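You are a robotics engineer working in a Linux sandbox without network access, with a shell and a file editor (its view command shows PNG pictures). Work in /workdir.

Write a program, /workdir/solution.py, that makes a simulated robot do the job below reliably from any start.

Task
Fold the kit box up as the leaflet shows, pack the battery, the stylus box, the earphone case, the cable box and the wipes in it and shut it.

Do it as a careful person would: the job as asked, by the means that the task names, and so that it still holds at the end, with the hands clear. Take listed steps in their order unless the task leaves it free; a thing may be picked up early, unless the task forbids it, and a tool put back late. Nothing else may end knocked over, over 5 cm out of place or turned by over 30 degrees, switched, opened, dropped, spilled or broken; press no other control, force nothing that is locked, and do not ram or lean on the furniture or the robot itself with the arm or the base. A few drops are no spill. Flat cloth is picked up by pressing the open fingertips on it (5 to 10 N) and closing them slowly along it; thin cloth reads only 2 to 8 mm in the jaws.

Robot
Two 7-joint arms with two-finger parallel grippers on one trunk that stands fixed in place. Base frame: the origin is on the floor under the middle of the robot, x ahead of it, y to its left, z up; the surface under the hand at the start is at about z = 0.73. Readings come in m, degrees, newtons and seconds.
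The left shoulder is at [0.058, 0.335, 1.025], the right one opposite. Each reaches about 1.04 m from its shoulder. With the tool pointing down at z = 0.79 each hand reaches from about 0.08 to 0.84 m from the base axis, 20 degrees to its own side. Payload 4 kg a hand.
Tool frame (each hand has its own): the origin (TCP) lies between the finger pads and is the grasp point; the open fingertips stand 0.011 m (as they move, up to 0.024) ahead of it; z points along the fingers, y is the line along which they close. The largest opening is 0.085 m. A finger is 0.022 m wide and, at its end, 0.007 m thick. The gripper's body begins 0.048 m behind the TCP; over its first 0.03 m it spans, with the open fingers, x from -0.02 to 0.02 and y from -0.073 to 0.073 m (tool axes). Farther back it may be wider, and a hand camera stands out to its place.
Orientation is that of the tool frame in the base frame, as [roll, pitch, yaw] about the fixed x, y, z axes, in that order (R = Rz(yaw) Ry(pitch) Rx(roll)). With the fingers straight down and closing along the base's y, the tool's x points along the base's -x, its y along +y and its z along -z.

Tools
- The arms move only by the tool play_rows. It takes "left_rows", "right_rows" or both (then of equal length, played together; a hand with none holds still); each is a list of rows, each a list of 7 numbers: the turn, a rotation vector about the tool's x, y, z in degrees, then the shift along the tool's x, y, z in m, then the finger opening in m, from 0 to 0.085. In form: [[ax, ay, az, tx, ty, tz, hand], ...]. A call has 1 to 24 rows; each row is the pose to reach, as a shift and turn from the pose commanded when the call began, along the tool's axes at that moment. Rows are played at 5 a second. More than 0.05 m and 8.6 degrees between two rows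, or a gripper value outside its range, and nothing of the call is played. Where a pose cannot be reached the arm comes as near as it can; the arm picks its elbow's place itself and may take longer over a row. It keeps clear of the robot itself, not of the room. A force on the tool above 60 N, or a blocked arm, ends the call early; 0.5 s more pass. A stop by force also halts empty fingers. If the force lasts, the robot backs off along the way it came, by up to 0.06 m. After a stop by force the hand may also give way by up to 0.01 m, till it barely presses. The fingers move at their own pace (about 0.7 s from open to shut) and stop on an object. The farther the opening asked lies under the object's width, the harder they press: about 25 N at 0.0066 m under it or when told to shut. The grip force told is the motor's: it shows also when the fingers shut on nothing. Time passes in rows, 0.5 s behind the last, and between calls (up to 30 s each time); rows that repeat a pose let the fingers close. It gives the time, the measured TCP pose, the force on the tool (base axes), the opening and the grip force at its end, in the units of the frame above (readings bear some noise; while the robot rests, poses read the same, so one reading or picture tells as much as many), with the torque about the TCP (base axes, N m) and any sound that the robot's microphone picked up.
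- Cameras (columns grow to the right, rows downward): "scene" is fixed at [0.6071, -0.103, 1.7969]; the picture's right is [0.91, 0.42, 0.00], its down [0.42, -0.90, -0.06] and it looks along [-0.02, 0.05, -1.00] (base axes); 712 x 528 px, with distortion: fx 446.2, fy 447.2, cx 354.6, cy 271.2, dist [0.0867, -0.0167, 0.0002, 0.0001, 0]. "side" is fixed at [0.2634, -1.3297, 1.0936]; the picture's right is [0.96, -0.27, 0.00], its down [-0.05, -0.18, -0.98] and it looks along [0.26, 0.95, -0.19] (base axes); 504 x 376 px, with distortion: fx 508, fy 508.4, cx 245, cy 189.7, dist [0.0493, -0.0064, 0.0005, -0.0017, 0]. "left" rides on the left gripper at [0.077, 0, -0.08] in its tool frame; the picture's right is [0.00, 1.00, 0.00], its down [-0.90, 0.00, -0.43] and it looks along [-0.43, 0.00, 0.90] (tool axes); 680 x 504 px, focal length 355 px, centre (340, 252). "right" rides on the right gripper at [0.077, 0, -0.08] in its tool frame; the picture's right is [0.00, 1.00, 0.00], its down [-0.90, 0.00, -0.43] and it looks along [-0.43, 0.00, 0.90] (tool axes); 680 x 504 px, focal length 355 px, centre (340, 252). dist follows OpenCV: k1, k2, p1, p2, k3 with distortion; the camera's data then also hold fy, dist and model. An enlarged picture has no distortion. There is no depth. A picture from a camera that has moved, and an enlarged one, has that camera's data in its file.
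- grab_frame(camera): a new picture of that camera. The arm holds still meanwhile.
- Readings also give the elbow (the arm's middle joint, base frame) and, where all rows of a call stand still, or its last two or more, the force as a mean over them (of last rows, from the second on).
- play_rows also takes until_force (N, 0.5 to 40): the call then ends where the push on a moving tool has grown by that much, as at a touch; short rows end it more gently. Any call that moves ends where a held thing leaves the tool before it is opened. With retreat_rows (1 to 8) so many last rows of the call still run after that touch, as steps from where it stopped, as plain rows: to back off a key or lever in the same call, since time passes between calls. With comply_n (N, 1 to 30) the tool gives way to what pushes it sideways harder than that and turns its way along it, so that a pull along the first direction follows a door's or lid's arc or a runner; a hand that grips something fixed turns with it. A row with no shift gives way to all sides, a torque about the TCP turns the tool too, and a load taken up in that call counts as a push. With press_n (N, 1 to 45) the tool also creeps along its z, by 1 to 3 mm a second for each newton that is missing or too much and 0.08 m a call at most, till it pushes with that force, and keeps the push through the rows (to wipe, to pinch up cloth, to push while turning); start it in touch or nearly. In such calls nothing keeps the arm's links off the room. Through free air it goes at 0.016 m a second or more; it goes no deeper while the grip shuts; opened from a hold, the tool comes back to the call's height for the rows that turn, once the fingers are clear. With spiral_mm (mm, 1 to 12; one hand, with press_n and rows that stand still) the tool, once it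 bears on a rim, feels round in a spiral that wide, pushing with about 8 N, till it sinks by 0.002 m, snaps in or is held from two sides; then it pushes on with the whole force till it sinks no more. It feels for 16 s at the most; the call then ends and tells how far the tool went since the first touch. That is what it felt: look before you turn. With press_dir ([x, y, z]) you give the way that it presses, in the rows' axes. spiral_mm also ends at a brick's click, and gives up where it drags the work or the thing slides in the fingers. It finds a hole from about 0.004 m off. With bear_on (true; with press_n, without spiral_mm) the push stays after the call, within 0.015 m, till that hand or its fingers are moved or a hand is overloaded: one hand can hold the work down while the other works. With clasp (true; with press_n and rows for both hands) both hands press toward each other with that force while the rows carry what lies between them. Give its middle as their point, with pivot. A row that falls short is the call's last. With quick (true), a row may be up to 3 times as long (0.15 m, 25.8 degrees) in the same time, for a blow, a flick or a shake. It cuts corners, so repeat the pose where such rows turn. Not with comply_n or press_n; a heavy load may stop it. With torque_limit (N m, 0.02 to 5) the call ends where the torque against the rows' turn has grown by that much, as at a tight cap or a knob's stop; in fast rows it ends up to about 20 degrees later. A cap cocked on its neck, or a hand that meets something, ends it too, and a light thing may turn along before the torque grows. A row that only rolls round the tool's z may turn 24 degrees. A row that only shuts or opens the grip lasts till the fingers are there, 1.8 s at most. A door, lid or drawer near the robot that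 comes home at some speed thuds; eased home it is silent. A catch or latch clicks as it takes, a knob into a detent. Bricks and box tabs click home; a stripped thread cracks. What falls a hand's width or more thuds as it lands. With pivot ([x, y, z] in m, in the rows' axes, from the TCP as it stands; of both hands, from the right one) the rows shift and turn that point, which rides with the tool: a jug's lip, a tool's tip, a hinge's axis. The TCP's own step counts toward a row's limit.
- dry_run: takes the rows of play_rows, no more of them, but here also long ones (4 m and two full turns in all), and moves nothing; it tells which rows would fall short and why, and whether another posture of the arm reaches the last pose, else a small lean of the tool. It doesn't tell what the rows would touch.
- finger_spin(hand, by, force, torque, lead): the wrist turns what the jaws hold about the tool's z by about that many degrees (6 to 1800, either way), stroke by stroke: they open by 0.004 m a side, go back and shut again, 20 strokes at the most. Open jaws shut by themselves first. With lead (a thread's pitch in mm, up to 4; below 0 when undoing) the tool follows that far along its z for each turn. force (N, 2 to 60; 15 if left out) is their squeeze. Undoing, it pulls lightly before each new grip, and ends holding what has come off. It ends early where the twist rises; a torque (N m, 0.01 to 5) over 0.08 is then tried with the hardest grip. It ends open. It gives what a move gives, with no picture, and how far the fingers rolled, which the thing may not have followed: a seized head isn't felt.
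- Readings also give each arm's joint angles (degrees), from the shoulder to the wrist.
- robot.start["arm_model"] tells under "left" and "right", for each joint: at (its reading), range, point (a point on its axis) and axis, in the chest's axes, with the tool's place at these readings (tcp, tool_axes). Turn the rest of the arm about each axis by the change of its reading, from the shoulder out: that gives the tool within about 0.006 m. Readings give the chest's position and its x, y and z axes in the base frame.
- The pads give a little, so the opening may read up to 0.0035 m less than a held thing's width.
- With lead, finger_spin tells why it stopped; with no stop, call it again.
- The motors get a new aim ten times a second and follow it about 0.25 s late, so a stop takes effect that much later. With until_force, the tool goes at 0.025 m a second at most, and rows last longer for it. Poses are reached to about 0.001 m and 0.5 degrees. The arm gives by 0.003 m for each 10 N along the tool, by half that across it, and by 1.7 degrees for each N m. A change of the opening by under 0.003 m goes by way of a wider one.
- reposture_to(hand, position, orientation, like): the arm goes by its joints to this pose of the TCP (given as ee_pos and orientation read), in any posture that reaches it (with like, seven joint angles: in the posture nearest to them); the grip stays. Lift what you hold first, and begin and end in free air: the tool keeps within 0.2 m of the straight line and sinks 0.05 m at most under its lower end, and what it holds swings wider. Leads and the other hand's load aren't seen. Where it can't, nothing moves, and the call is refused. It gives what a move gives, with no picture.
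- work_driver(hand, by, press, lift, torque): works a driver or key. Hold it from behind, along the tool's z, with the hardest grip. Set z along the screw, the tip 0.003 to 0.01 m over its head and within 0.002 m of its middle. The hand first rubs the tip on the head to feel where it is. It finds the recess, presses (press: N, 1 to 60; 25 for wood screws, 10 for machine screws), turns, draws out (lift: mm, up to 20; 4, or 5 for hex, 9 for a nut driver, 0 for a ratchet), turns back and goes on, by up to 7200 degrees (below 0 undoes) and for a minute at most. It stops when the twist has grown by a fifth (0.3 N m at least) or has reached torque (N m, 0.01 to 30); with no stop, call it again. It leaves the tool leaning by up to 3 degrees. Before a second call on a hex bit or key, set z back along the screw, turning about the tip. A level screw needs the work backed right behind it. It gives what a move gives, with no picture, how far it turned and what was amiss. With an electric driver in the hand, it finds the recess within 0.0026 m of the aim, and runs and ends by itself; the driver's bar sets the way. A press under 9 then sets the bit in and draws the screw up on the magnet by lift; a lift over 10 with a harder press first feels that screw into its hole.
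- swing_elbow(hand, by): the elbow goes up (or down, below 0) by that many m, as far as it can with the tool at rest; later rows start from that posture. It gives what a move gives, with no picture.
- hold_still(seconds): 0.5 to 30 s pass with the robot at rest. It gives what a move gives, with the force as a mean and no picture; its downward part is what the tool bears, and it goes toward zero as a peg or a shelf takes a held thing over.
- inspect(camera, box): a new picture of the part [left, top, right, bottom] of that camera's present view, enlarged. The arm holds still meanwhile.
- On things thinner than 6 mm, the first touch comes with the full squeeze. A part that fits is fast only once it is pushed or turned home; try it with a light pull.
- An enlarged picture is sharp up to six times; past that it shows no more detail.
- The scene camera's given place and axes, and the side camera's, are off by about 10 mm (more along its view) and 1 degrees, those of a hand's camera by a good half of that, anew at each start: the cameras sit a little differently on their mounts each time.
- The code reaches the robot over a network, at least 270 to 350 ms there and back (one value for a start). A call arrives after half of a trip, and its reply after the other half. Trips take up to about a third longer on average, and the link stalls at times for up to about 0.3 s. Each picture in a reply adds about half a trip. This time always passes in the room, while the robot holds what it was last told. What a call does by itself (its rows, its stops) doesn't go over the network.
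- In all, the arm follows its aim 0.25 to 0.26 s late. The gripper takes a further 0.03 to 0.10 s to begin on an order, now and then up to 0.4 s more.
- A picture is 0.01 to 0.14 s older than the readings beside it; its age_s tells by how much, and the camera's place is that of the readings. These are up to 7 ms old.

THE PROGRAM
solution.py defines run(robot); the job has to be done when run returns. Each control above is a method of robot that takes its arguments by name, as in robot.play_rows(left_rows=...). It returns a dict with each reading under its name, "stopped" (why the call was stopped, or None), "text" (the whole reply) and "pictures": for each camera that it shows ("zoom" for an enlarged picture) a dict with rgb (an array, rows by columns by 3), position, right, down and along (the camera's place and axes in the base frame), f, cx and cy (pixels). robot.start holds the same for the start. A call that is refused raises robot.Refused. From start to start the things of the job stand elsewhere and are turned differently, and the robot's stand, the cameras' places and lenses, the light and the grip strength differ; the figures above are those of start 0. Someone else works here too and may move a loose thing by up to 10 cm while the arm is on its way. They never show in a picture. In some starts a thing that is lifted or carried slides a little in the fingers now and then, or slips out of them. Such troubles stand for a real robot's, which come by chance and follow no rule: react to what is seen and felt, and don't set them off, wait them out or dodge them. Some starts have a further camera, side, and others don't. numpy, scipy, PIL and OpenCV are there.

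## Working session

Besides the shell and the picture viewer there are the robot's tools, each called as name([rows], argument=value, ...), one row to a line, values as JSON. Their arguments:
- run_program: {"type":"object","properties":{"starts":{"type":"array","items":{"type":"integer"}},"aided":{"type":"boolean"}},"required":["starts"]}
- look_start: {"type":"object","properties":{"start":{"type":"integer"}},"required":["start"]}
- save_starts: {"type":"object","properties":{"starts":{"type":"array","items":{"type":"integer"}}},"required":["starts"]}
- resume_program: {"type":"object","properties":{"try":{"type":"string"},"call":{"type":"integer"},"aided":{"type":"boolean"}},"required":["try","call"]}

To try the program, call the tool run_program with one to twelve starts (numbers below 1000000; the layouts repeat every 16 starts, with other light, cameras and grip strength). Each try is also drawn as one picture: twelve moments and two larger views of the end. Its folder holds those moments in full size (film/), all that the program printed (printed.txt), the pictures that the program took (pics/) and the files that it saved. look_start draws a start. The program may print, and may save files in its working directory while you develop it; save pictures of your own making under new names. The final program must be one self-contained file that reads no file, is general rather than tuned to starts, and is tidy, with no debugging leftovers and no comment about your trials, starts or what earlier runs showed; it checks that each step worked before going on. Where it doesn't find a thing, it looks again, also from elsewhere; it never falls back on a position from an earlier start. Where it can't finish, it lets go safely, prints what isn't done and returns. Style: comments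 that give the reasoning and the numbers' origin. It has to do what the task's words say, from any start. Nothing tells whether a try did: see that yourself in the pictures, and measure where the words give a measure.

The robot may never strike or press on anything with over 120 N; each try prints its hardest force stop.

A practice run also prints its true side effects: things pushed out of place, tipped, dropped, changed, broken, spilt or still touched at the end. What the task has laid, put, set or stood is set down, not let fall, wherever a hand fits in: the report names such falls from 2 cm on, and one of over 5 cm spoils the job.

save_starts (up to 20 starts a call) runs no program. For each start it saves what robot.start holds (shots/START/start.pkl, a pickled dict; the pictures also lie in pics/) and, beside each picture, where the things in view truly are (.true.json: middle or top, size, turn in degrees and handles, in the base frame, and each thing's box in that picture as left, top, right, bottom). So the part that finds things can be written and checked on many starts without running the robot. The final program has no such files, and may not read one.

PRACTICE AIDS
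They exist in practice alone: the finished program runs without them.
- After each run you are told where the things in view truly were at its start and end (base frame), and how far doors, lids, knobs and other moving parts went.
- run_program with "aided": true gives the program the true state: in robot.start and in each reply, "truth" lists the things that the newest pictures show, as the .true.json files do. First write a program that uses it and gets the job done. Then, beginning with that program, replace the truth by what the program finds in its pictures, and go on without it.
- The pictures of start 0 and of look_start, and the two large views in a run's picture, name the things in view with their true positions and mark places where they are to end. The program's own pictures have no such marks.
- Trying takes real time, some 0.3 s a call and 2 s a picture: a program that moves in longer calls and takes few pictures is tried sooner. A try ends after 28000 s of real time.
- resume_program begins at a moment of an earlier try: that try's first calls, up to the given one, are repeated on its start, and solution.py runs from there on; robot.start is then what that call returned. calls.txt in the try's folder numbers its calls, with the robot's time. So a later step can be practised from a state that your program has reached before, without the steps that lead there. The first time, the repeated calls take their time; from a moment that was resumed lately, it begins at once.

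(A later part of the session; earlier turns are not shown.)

View /workdir/tmp.png

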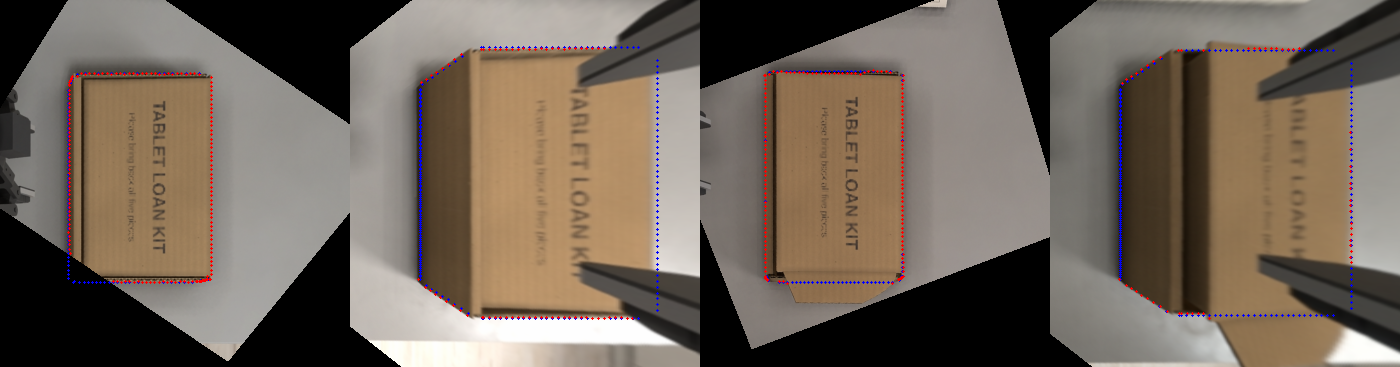

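```bash
cd /workdir; wc -l src/*.py dev/*.py; cat dev/mk; cat src/a_motion.py
```

```text
   244 src/a_motion.py
   294 src/b_see.py
   457 src/c_fold.py
   169 src/d_pack.py
    22 src/e_main.py
    31 dev/S.py
    70 dev/dbg.py
    22 dev/e1.py
    55 dev/e10.py
    11 dev/e11.py
     7 dev/e12.py
    11 dev/e13.py
    22 dev/e2.py
    31 dev/e3.py
    21 dev/e4.py
    23 dev/e5.py
     4 dev/e6.py
    19 dev/e7.py
     5 dev/e8.py
    39 dev/e9.py
    22 dev/fitc.py
     0 dev/full.py
    15 dev/kin.py
    19 dev/layouts.py
   135 dev/lib.py
    69 dev/mock.py
    99 dev/prim.py
    11 dev/t1.py
    25 dev/t2.py
    17 dev/t3.py
    16 dev/t4.py
    27 dev/t5.py
    15 dev/t6.py
     6 dev/t7.py
    21 dev/t8.py
    27 dev/vis.py
    17 dev/x1.py
  2098 total
#!/bin/bash
cd /workdir; cat src/*.py dev/dbg.py dev/$1.py > solution.py; python3 -c "import ast;ast.parse(open('solution.py').read())"; date
import itertools
import math
import re
from collections import namedtuple

import cv2
import numpy as np
from scipy.ndimage import map_coordinates
from scipy.spatial import ConvexHull
from scipy.spatial.transform import Rotation

# Lengths are in mm, angles in degrees and forces in N; metres appear only in calls to the robot.
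TABLE = 730.0
UP = np.array([0.0, 0.0, 1.0])
SHOULDER = {"left": np.array([58.0, 335.0, 1025.0]), "right": np.array([58.0, -335.0, 1025.0])}
OTHER = {"left": "right", "right": "left"}
# Headings of the hand that its last joint allows, with some margin.
HEADINGS = {"left": (-205, 105), "right": (-95, 205)}


class Trouble(Exception):
    """A step did not work and cannot be mended."""


def vec(*values):
    return np.array(values, float)


def sin(angle):
    return math.sin(math.radians(angle))


def cos(angle):
    return math.cos(math.radians(angle))


def turn(axis, angle):
    return Rotation.from_rotvec(np.asarray(axis, float) * angle, degrees=True).as_matrix()


def pointing(heading, lean=0.0, toward=0.0):
    """Fingers down, camera side toward `heading`; the wrist then leans to the azimuth `toward`."""
    return turn([-sin(toward), cos(toward), 0], lean) @ turn(UP, heading) @ np.diag([1.0, -1.0, -1.0])


def finger_reach(opening):
    """How far the fingertips stand ahead of the TCP: 57 mm links swing them from 24 (shut) to 11 (open)."""
    return math.sqrt(57.0 ** 2 - (opening / 2 - 6.5) ** 2) - 32.7


def lowest_corner(attitude, opening):
    """How far below the middle of the fingertips their lowest corner lies (pads 22 mm wide, 6 thick)."""
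    return 11 * abs(attitude[2, 0]) + (6 + opening / 2) * abs(attitude[2, 1])


def lean_for_reach(hand, tip, attitude):
    """Leans the tool about its tip just enough to keep the wrist 262 to 708 mm from the shoulder.

    The arm's own limits, from its model, are 243 and 735 mm; the wrist lies 333 mm behind the tip.
    A lean about the line along which the jaws close leaves the pads upright, so that one is preferred.
    """
    for _ in range(100):
        out = tip - 333 * attitude[:, 2] - SHOULDER[hand]
        span = np.linalg.norm(out)
        if 262 <= span <= 708:
            break
        axis = vec(-out[1], out[0], 0)
        axis = axis + 15 * attitude[:, 1] * (axis @ attitude[:, 1])
        attitude = turn(axis / np.linalg.norm(axis), 0.5 if span < 262 else -0.5) @ attitude
    return attitude


class Frame:
    """A frame on the table top: its origin in base x, y and its yaw."""

    def __init__(self, x=0.0, y=0.0, yaw=0.0):
        self.origin = vec(x, y, TABLE)
        self.yaw = yaw

    @property
    def axes(self):
        return turn(UP, self.yaw)

    def to_base(self, point):
        return self.origin + np.asarray(point, float) @ self.axes.T

    def to_local(self, point):
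        return (np.asarray(point, float) - self.origin) @ self.axes


BASE = Frame()

# A waypoint: where the fingertips are to be, the tool's attitude, the opening, and the force that is
# expected on the fingertips there. What is None stays as it was; STAY repeats the pose for one row.
To = namedtuple("To", "tip attitude opening load", defaults=(None, None, None, (0, 0, 0)))
STAY = To()


class Arms:
    """Moves the fingertips along waypoints that are given in a table frame."""

    def __init__(self, robot):
        self.robot = robot
        self.now = robot.start
        self.aim, self.wanted, self.opening = {}, {}, {}
        for hand in SHOULDER:
            self.take_aim(hand)
            self.wanted[hand] = self.aim[hand][1]
            self.opening[hand] = min(85.0, max(0.0, self.width(hand)))

    def pose(self, hand):
        attitude = Rotation.from_euler("xyz", self.now[hand + "_orientation"], degrees=True)
        return 1000 * np.array(self.now[hand + "_ee_pos"]), attitude.as_matrix()

    def width(self, hand):
        return 1000 * self.now[hand + "_gripper_width"]

    def force(self, hand):
        return np.array(self.now[hand + "_ft_force"], float)

    def tip(self, hand):
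        position, attitude = self.pose(hand)
        opening = self.width(hand)
        return position + attitude[:, 2] * finger_reach(opening) - UP * lowest_corner(attitude, opening)

    def heading(self, hand):
        attitude = self.wanted[hand]
        heading = math.degrees(math.atan2(attitude[1, 0] + attitude[0, 1], attitude[0, 0] - attitude[1, 1]))
        middle = np.mean(HEADINGS[hand])
        return middle + (heading - middle + 180) % 360 - 180

    def take_aim(self, hand):
        self.aim[hand] = self.pose(hand)

    @staticmethod
    def give(hand, point):
        """The arm's measured compliance (mm/N). It grows with the reach, and a lift also swings the tip outward."""
        out = (point - SHOULDER[hand]) / 1000
        reach = math.hypot(out[0], out[1])
        swing, lift = max(0.28, 0.42 * reach), max(0.7, 0.3 + 1.18 * reach ** 2)
        axes = turn(UP, math.degrees(math.atan2(out[1], out[0])))
        return axes @ np.array([[0.7, 0, swing], [0, 0.78, 0], [swing, 0, lift]]) @ axes.T

    def _goals(self, hand, way, frame, from_touch):
        position, attitude = self.aim[hand]
        opening, bias = self.opening[hand], 0.0

        def aim_for(tip, load):
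            middle = tip + UP * lowest_corner(attitude, opening)
            return middle - attitude[:, 2] * finger_reach(opening) - self.give(hand, tip) @ load

        if from_touch:
            bias = position - aim_for(self.tip(hand), self.force(hand))
        goals = [(position, attitude, opening)]
        for point in way:
            if point.attitude is not None:
                self.wanted[hand] = frame.axes @ point.attitude
            if point.opening is not None:
                opening = point.opening
            if point.tip is not None:
                tip = frame.to_base(point.tip)
                attitude = lean_for_reach(hand, tip, self.wanted[hand])
                position = aim_for(tip, frame.axes @ np.asarray(point.load, float)) + bias
            goals.append((position, attitude, opening))
        return goals

    def move(self, frame, ways, step=45.0, touching=(), **options):
        """Plays the hands' waypoints side by side in rows of at most `step` mm and 8 degrees.

        The arm is soft, so it is aimed past each point by what the point's load will bend it.
        For the hands in `touching`, the compliance model's present error is taken out of the whole way.
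        Returns False if a force ended the move early.
        """
        count = max(len(way) for way in ways.values())
        goals = {hand: self._goals(hand, list(way) + [STAY] * (count - len(way)), frame, hand in touching)
                 for hand, way in ways.items()}
        poses = {hand: [] for hand in ways}
        for leg in range(count):
            legs = {hand: (*goals[hand][leg][:2], *goals[hand][leg + 1]) for hand in ways}
            swings = {hand: Rotation.from_matrix(a1 @ a0.T).as_rotvec(degrees=True)
                      for hand, (_, a0, _, a1, _) in legs.items()}
            rows = max(max(np.linalg.norm(p1 - p0) / step, np.linalg.norm(swings[hand]) / 8.0)
                       for hand, (p0, _, p1, _, _) in legs.items())
            rows = max(1, math.ceil(rows - 1e-6))
            for hand, (p0, a0, p1, _, opening) in legs.items():
                poses[hand] += [(p0 + (p1 - p0) * k / rows, turn(swings[hand], k / rows) @ a0, opening)
                                for k in range(1, rows + 1)]
        for first in range(0, len(next(iter(poses.values()))), 24):
            if not self._play({hand: rows[first:first + 24] for hand, rows in poses.items()}, options):
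                return False
        return True

    def _play(self, poses, options):
        rows = {}
        for hand, way in poses.items():
            p0, a0 = self.aim[hand]
            rows[hand + "_rows"] = [[*Rotation.from_matrix(a0.T @ a).as_rotvec(degrees=True).tolist(),
                                     *(a0.T @ (p - p0) / 1000).tolist(), opening / 1000] for p, a, opening in way]
        self.now = self.robot.play_rows(**rows, **options)
        for hand, way in poses.items():
            self.aim[hand], self.opening[hand] = way[-1][:2], way[-1][2]
            # The robot counts the next rows from where it got to if the last row fell short, or if it was stopped.
            short = " ".join(str(self.now[key]) for key in self.now if key.startswith(hand) and "out of reach" in key)
            if re.search(rf"\b{len(way)}\b", short.split("(")[0]):
                self.take_aim(hand)
                if np.linalg.norm(self.aim[hand][0] - way[-1][0]) > 25:
                    raise Trouble(f"the {hand} hand cannot reach its place")
        if self.now["stopped"]:
            for hand in SHOULDER:
                self.take_aim(hand)
        return not self.now["stopped"]

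    def rise(self, hand, height):
        """Lifts the fingertips straight up to at least that height over the table, and tells where they then are."""
        tip = BASE.to_local(self.tip(hand))
        if tip[2] < height - 5:
            tip[2] = height
            self.move(BASE, {hand: [To(tip)]})
        return tip

    def travel(self, hand, frame, tip, heading, lean=0.0, toward=0.0, opening=None):
        """Goes straight to a point and turns the way that the last joint can go, which may be the long way round."""
        start, first = frame.to_local(self.tip(hand)), self.heading(hand) - frame.yaw
        count = 1 + int(abs(heading - first) / 120)
        way = []
        for share in np.arange(1, count + 1) / count:
            back = (heading - first) * (share - 1)
            way.append(To(start + (tip - start) * share, pointing(heading + back, lean, toward + back), opening))
        return self.move(frame, {hand: way})

    def park(self, hands=SHOULDER):
        """Takes the hands high up and to their own sides, out of the scene camera's view of the work."""
        for hand in hands:
            self.rise(hand, 250)
            side = np.sign(SHOULDER[hand][1])
            self.travel(hand, BASE, (380, 420 * side, 290), -90 * side)

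    def home(self):
        """Elbows up and outward, the last joints near the middle of their range at heading 0."""
        for hand, position in (("left", [0.40, 0.25, 1.02]), ("right", [0.40, -0.25, 1.02])):
            self.now = self.robot.reposture_to(hand=hand, position=position, orientation=[180, 0, 0],
                                               like=[-20, 23, -54, 98, 19, 70, -38])
            self.take_aim(hand)
            self.wanted[hand] = pointing(0)
```

```bash
cd /workdir; cat src/b_see.py
```

```text
# The blank as measured in the pictures. Box frame: origin under the floor's middle, X along the walls and
# away from the robot, Y toward the front wall. Creases lie in the middle of the 3 mm card.
CARD = 3.0
HALF_X, HALF_Y = 116.5, 76.5
WALL = 45.0
WALL_TOP = 6.6
EAR_Y = 73.0
INNER = 43.5
LID_X, LID_END = 113.0, -265.0
WING = 36.0
TUCK = 37.0
PANEL = -LID_END - HALF_Y


def strip(half_width, y0, y1):
    return [(-half_width, y0), (half_width, y0), (half_width, y1), (-half_width, y1)]


# Each panel: the one it hangs on, and its flat outline, which begins with the crease. Paired ones are given for +X.
PANELS = {
    "floor": (None, strip(HALF_X, -HALF_Y, HALF_Y)),
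    "front wall": ("floor", strip(HALF_X, HALF_Y, HALF_Y + WALL)),
    "wall top": ("front wall", strip(HALF_X, HALF_Y + WALL, HALF_Y + WALL + WALL_TOP)),
    "inner wall": ("wall top", strip(112.5, HALF_Y + WALL + WALL_TOP, HALF_Y + WALL + WALL_TOP + INNER)),
    "back wall": ("floor", strip(HALF_X, -HALF_Y, -HALF_Y - WALL)),
    "lid": ("back wall", strip(LID_X, -HALF_Y - WALL, LID_END)),
    "tuck flap": ("lid", [(-107.5, LID_END), (107.5, LID_END), (96.5, LID_END - TUCK), (-96.5, LID_END - TUCK)]),
}
for _side in (1, -1):
    for _name, _parent, _outline in (
            ("side", "floor", [(HALF_X, -EAR_Y), (HALF_X, EAR_Y), (HALF_X + WALL, EAR_Y), (HALF_X + WALL, -EAR_Y)]),
            ("front ear", ("side", _side), [(119, EAR_Y), (160, EAR_Y), (160, 113), (150, 131.5), (119, 131.5)]),
            ("back ear", ("side", _side), [(119, -EAR_Y), (160, -EAR_Y), (160, -107), (150, -125.5), (119, -125.5)]),
            ("tab", "inner wall", [(47, 171.6), (81, 171.6), (78, 174.4), (50, 174.4)]),
            ("wing", "lid", [(LID_X, -128), (LID_X, -257.5), (LID_X + WING, -247), (LID_X + WING, -175), (144, -158), (132, -141)])):
        PANELS[_name, _side] = (_parent, [(_side * x, y) for x, y in _outline])


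class Model:
    """A thing's colour and its shape: convex slabs, each an array [variant, face, corner, xyz].

    The first variant is the likeliest shape; any others are its extremes, as a flap may spring back more or less.
    """

    def __init__(self, colour, slabs, spacing, rounding):
        self.colour, self.slabs, self.spacing, self.rounding = colour, slabs, spacing, rounding
        self.size = max(np.abs(slab[..., :2]).max() for slab in slabs)
        points, ahead = [], []
        for slab in slabs:
            for face, corner in itertools.product(range(2), range(slab.shape[2])):
                a, b = slab[:, face, corner - 1], slab[:, face, corner]
                length = np.linalg.norm(b[0] - a[0])
                for along in np.arange(3, length - 3, spacing):
                    points.append(a + (b - a) * along / length)
                    ahead.append(a[0] + (b - a)[0] * (along + 1) / length)
        self.points, self.ahead = np.stack(points, axis=1), np.array(ahead)

    def clearance(self, view, frame, spots, variants=1):
        """How far spots of the table lie outside the model's silhouette in a view."""
        hulls = [ConvexHull(view.cast(frame.to_base(slab[:variants].reshape(-1, 3)))).equations for slab in self.slabs]
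        return np.min([(spots @ hull[:, :2].T + hull[:, 2]).max(axis=-1) for hull in hulls], axis=0)

    def silhouette(self, view, frame):
        """The model's points on its silhouette, the outward normals there, and by how much each may be off."""
        spots = view.cast(frame.to_base(self.points))
        normals = (view.cast(frame.to_base(self.ahead)) - spots[0]) @ [[0, 1], [-1, 0]]
        normals /= np.linalg.norm(normals, axis=1, keepdims=True)
        steps = vec(1, 4, 8)[:, None]
        out, back = ((self.clearance(view, frame, spots[0] + way * steps[..., None] * normals) > 0.8 * steps - 0.5).all(axis=0)
                     for way in (1, -1))
        doubt = np.maximum(np.ptp((spots * normals).sum(axis=-1), axis=0) / 2, -self.clearance(view, frame, spots[0], None))
        on = out != back
        return self.points[0, on], np.where(out[:, None], normals, -normals)[on], doubt[on]


def box_model(folds):
    """The box with its creases folded as given: panel name -> (angle, uncertainty); the others lie flat."""
    def folded(name, points, errors):
        parent, outline = PANELS[name]
        if parent is None:
            return points
        a, b, c = (vec(*corner, CARD / 2) for corner in outline[:3])
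        axis = (b - a) / np.linalg.norm(b - a) * np.sign(np.cross(b - a, c - a)[2])
        angle, uncertainty = folds.get(name, (0, 0))
        return folded(parent, a + (points - a) @ turn(axis, angle + errors[0] * uncertainty).T, errors[::-1])

    slabs = []
    for name, (_, outline) in PANELS.items():
        flat = np.array([[(*corner, z) for corner in outline] for z in (0, CARD)], float)
        slabs.append(np.array([folded(name, flat, errors) for errors in [(0, 0), *itertools.product((-1, 1), repeat=2)]]))
    return Model(CARD_COLOUR, slabs, spacing=5, rounding=0.02)


def block_model(thing, base=CARD / 2):
    """A thing that lies along its frame's X; by default it may lie on the table or on the card."""
    width, length, height = thing.size
    slab = [[(x, y, base + z) for x, y in strip(length / 2, -width / 2, width / 2)] for z in (0, height)]
    return Model(thing.colour, [np.array([slab], float)], spacing=2, rounding=1.0)


# Colours are (red - green, blue - green) over the mean of the three, once the table has been made grey.
CARD_COLOUR = (0.175, -0.22)
WHITE = (0.0, 0.0)


class View:
    """A picture that is read on the plane of the table, with the camera's mounting error taken out."""

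    def __init__(self, camera, picture, mount):
        self.camera, self.picture = camera, picture
        self.rgb = cv2.GaussianBlur(np.asarray(picture["rgb"], np.float32), (0, 0), 0.7)
        self.remount(mount)
        table = self.read(np.mgrid[300:750:12, -500:400:12].T.reshape(-1, 2).astype(float))
        grey = table[(np.ptp(table, axis=1) < 0.2 * table.max(axis=1)) & (table.min(axis=1) > 45)]
        self.grey = np.median(grey, axis=0) if len(grey) > 10 else vec(130, 130, 130)

    def remount(self, mount):
        """`mount` is the camera's shift (mm) and turn (degrees) along its own axes."""
        axes = np.array([self.picture[key] for key in ("right", "down", "along")], float)
        self.position = 1000 * np.asarray(self.picture["position"], float) + mount[:3] @ axes
        self.axes = turn(mount[3:], 1) @ axes

    def cast(self, points):
        """The spots of the table that points of the room hide."""
        rays = points - self.position
        return self.position[:2] + rays[..., :2] * (TABLE - self.position[2]) / np.minimum(rays[..., 2:], -10)

    def rays(self, spots):
        return (np.dstack([spots[..., 0], spots[..., 1], 0 * spots[..., 0] + TABLE]).reshape(*spots.shape[:-1], 3)
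                - self.position) @ self.axes.T

    def read(self, spots):
        """The colours at spots of the table; NaN outside the picture."""
        x, y, z = np.moveaxis(self.rays(spots), -1, 0)
        x, y = x / np.maximum(z, 1), y / np.maximum(z, 1)
        k1, k2, p1, p2, k3 = self.picture.get("dist", np.zeros(5))
        r2 = np.minimum(x * x + y * y, 3)
        radial = 1 + r2 * (k1 + r2 * (k2 + r2 * k3))
        x, y = x * radial + 2 * p1 * x * y + p2 * (r2 + 2 * x * x), y * radial + p1 * (r2 + 2 * y * y) + 2 * p2 * x * y
        pixels = [self.picture.get("fy", self.picture["f"]) * y + self.picture["cy"] - 0.5,
                  self.picture["f"] * x + self.picture["cx"] - 0.5]
        return np.stack([map_coordinates(self.rgb[..., k], pixels, order=1, cval=np.nan) for k in range(3)], axis=-1)

    def tint(self, spots):
        rgb = self.read(spots) / self.grey
        light = rgb.mean(axis=-1)
        return (rgb[..., ::2] - rgb[..., 1:2]) / (light[..., None] + 0.03), light

    def likeness(self, spots, colour, linear=False):
        """0 for the table, 1 for the colour. Shadows leave the tint as it is; white is told by its brightness.

        The `linear` form grows with the light, so that a blurred edge has its steepest step in the right place.
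        """
        tint, light = self.tint(spots)
        if colour == WHITE:
            level = np.clip((light - 1.05) / 0.3, -3 * linear, 1 + 2 * linear)
            return level * np.clip(3 - np.linalg.norm(tint, axis=-1) / 0.08, 0, 1)
        along, across = np.moveaxis(tint @ [[colour[0], -colour[1]], [colour[1], colour[0]]] / np.dot(colour, colour), -1, 0)
        level = along * light if linear else np.clip(2 * along - 0.6, 0, 1)
        return level * np.clip(2.5 - 6 * np.abs(across), 0, 1) * np.clip(5 - 2.5 * along, 0, 1)

    def spill(self, model, frame):
        """The share of a band round the model's silhouette, 5 to 13 mm wide of it, that shows the model's colour."""
        points, normals, _ = model.silhouette(self, frame)
        spots = self.cast(frame.to_base(points)) + vec(5, 9, 13)[:, None, None] * normals
        return np.nan_to_num(self.likeness(spots, model.colour)).mean()

    def edges(self, model, frame, reach):
        """Looks across the silhouette, `reach` mm either way, for the step from the model's colour to another."""
        points, normals, doubt = model.silhouette(self, frame)
        offsets = np.arange(-reach - 3, reach + 3.1, 0.5)
        spots = self.cast(frame.to_base(points))
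        profiles = self.likeness(spots[:, None] + offsets[:, None] * normals[:, None], model.colour, linear=True)
        gaps = offsets[6:-6, None] - offsets
        kernel = gaps * np.exp(-gaps ** 2 / 3) * (np.abs(gaps) <= 3)
        steps = np.nan_to_num(profiles) @ (kernel / kernel[0].clip(0).sum()).T
        steps[np.isnan(profiles) @ (np.abs(gaps) <= 3).T] = 0
        best = np.argmax(steps * (1 - 0.4 * np.abs(offsets[6:-6]) / reach), axis=1)
        peak = steps.clip(0) ** 4 * (np.abs(np.arange(steps.shape[1]) - best[:, None]) <= 3)
        found = steps[np.arange(len(best)), best] > 0.2
        offset = (peak @ offsets[6:-6])[found] / peak.sum(axis=1)[found]
        return points[found], normals[found], self.rays(spots[found] + offset[:, None] * normals[found]), doubt[found]

    def search(self, model, middle, span, yaws):
        """The pose within `span` of `middle` where the model's colour best fills its silhouette and ends there."""
        cell, band = model.size / 60 + 1.2, model.size / 20 + 7

        def grid(half):
            x, y = (np.arange(-math.ceil(h / cell), math.ceil(h / cell) + 1) * cell for h in half)
            return middle + np.stack(np.meshgrid(x, y, indexing="ij"), axis=-1)

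        margin = np.full(2, 1.25 * model.size + 2 * band)
        scene = np.nan_to_num(self.likeness(grid(span + margin), model.colour)).astype(np.float32)
        best = (-1.0, None)
        for yaw in yaws:
            clear = model.clearance(self, Frame(*middle, yaw), grid(margin))
            inside, ring = clear < -1, (clear > 1) & (clear < band)
            scores = cv2.matchTemplate(scene, np.float32(inside / inside.sum() - ring / ring.sum()), cv2.TM_CCORR)
            shift = (np.unravel_index(scores.argmax(), scores.shape) - (vec(*scores.shape) - 1) / 2) * cell
            if scores.max() > best[0]:
                best = (scores.max(), Frame(*(middle + shift), yaw))
        return best


class Eyes:
    """Takes pictures and fits models to them. The flat blank also serves to calibrate the three cameras."""

    CAMERAS = ("scene", "left", "right")

    def __init__(self, robot):
        self.robot = robot
        self.scene = robot.start["pictures"]["scene"]
        self.mounts = np.zeros((3, 6))
        spread = vec(10, 10, 20, 1, 1, 1, *[6, 6, 6, 0.6, 0.6, 0.6] * 2)
        self.knowledge = np.diag(spread ** -2)

    def view(self, camera, picture=None):
        picture = picture or self.robot.grab_frame(camera=camera)["pictures"][camera]
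        return View(camera, picture, self.mounts[self.CAMERAS.index(camera)])

    def close_up(self, middle, half):
        """The scene camera's enlarged picture of a square of the table."""
        whole = self.view("scene", self.scene)
        x, y, z = whole.rays(middle + half * np.array([(1, 0), (0, 1), (-1, 0), (0, -1)])).T
        height, width = whole.rgb.shape[:2]
        u = np.clip(whole.picture["f"] * x / z + whole.picture["cx"], 0, width)
        v = np.clip(whole.picture["f"] * y / z + whole.picture["cy"], 0, height)
        reply = self.robot.inspect(camera="scene", box=[int(u.min()), int(v.min()), int(u.max()), int(v.max())])
        return self.view("scene", reply["pictures"]["zoom"])

    def fit(self, model, frame, views, reaches, calibrate=False):
        """Moves a model till its silhouette lies on the edges in the views.

        Returns the pose and its support: how many mm of edge hold it in its least sure direction.
        The unknowns are x, y, yaw, a swell of the outline by blur or rounded edges, and the cameras' mounts.
        """
        x = prior = vec(*frame.origin[:2], frame.yaw, 0, *self.mounts.ravel())
        free = len(x) if calibrate else 4
        known = np.zeros((free, free))
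        known[:4, :4] = np.diag(vec(reaches[0], reaches[0], 60 * reaches[0] / model.size, model.rounding) ** -2)
        known[4:, 4:] = self.knowledge[:free - 4, :free - 4]

        def misfit(x):
            gaps = []
            for view, (points, normals, rays, _) in zip(views, seen):
                view.remount(x[4:].reshape(3, 6)[self.CAMERAS.index(view.camera)])
                gap = view.cast(view.position + rays @ view.axes) - view.cast(Frame(*x[:3]).to_base(points))
                gaps.append((gap * normals).sum(axis=1) - x[3])
            return np.concatenate(gaps)

        for reach in reaches:
            seen = [view.edges(model, Frame(*x[:3]), reach) for view in views]
            slopes = np.column_stack([(misfit(x + 0.01 * unit) - misfit(x)) / 0.01 for unit in np.eye(len(x))[:free]])
            gaps, step = misfit(x), np.zeros(free)
            trust = 1 / (1 + (np.concatenate([doubt for *_, doubt in seen]) / (1 + reach / 10)) ** 2)
            for scale in np.geomspace(2 * reach, 1.5 + reach / 5, 8):
                weights = trust * (1 + ((gaps + slopes @ step) / scale) ** 2) ** -2
                shown = slopes.T * weights @ slopes
                step = -np.linalg.solve(shown / 4 + known, slopes.T * weights @ gaps / 4 + known @ (x - prior)[:free])
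            x = x + np.pad(step, (0, len(x) - free))
            misfit(x)
        per_mm = vec(1, 1, 100 / model.size)
        support = model.spacing * np.linalg.eigvalsh(shown[:3, :3] * per_mm * per_mm[:, None])[0]
        if calibrate and support > 100:
            self.mounts = x[4:].reshape(3, 6)
            self.knowledge = np.linalg.inv(np.linalg.inv(shown / 4 + known)[4:, 4:])
        return Frame(*x[:3]), support

    def find(self, model, view, middle, span):
        """Finds a block that lies within `span` of `middle`. Returns its pose, or None."""
        score, frame = view.search(model, middle, span, range(0, 180, 12))
        if score > 0.3:
            score, frame = view.search(model, frame.origin[:2], vec(16, 16), frame.yaw + np.arange(-9, 10, 3))
            frame, support = self.fit(model, frame, [view], (5, 3))
            note("find", score, support)
            if score > 0.5 and support > 10:
                return frame
        return None

    @staticmethod
    def table_edge(views, box):
        """The table's front edge lies across the robot: coming from the blank, it is the first line where grey ends."""
        x, y = box.origin[0] + np.arange(-330, -60, 2.0), box.origin[1] + np.arange(-330, 450, 4.0)
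        votes = 0
        for view in views:
            tint, light = view.tint(np.stack(np.meshgrid(x, y, indexing="ij"), axis=-1))
            grey = (np.linalg.norm(tint, axis=-1) < 0.045) & (np.abs(light - 1) < 0.3)
            looks = cv2.blur(np.dstack([4 * tint, light]), (5, 1))
            steps = np.nan_to_num(np.linalg.norm(looks[4:-4] - looks[:-8], axis=-1)).clip(0.05, 0.25) - 0.05
            votes = votes + (steps * (grey[5:-3] & grey[8:])).sum(axis=1)
        lines = np.flatnonzero(votes >= 0.6 * votes.max())
        return float(x[2 + lines[lines >= lines[-1] - 5]].mean())
```

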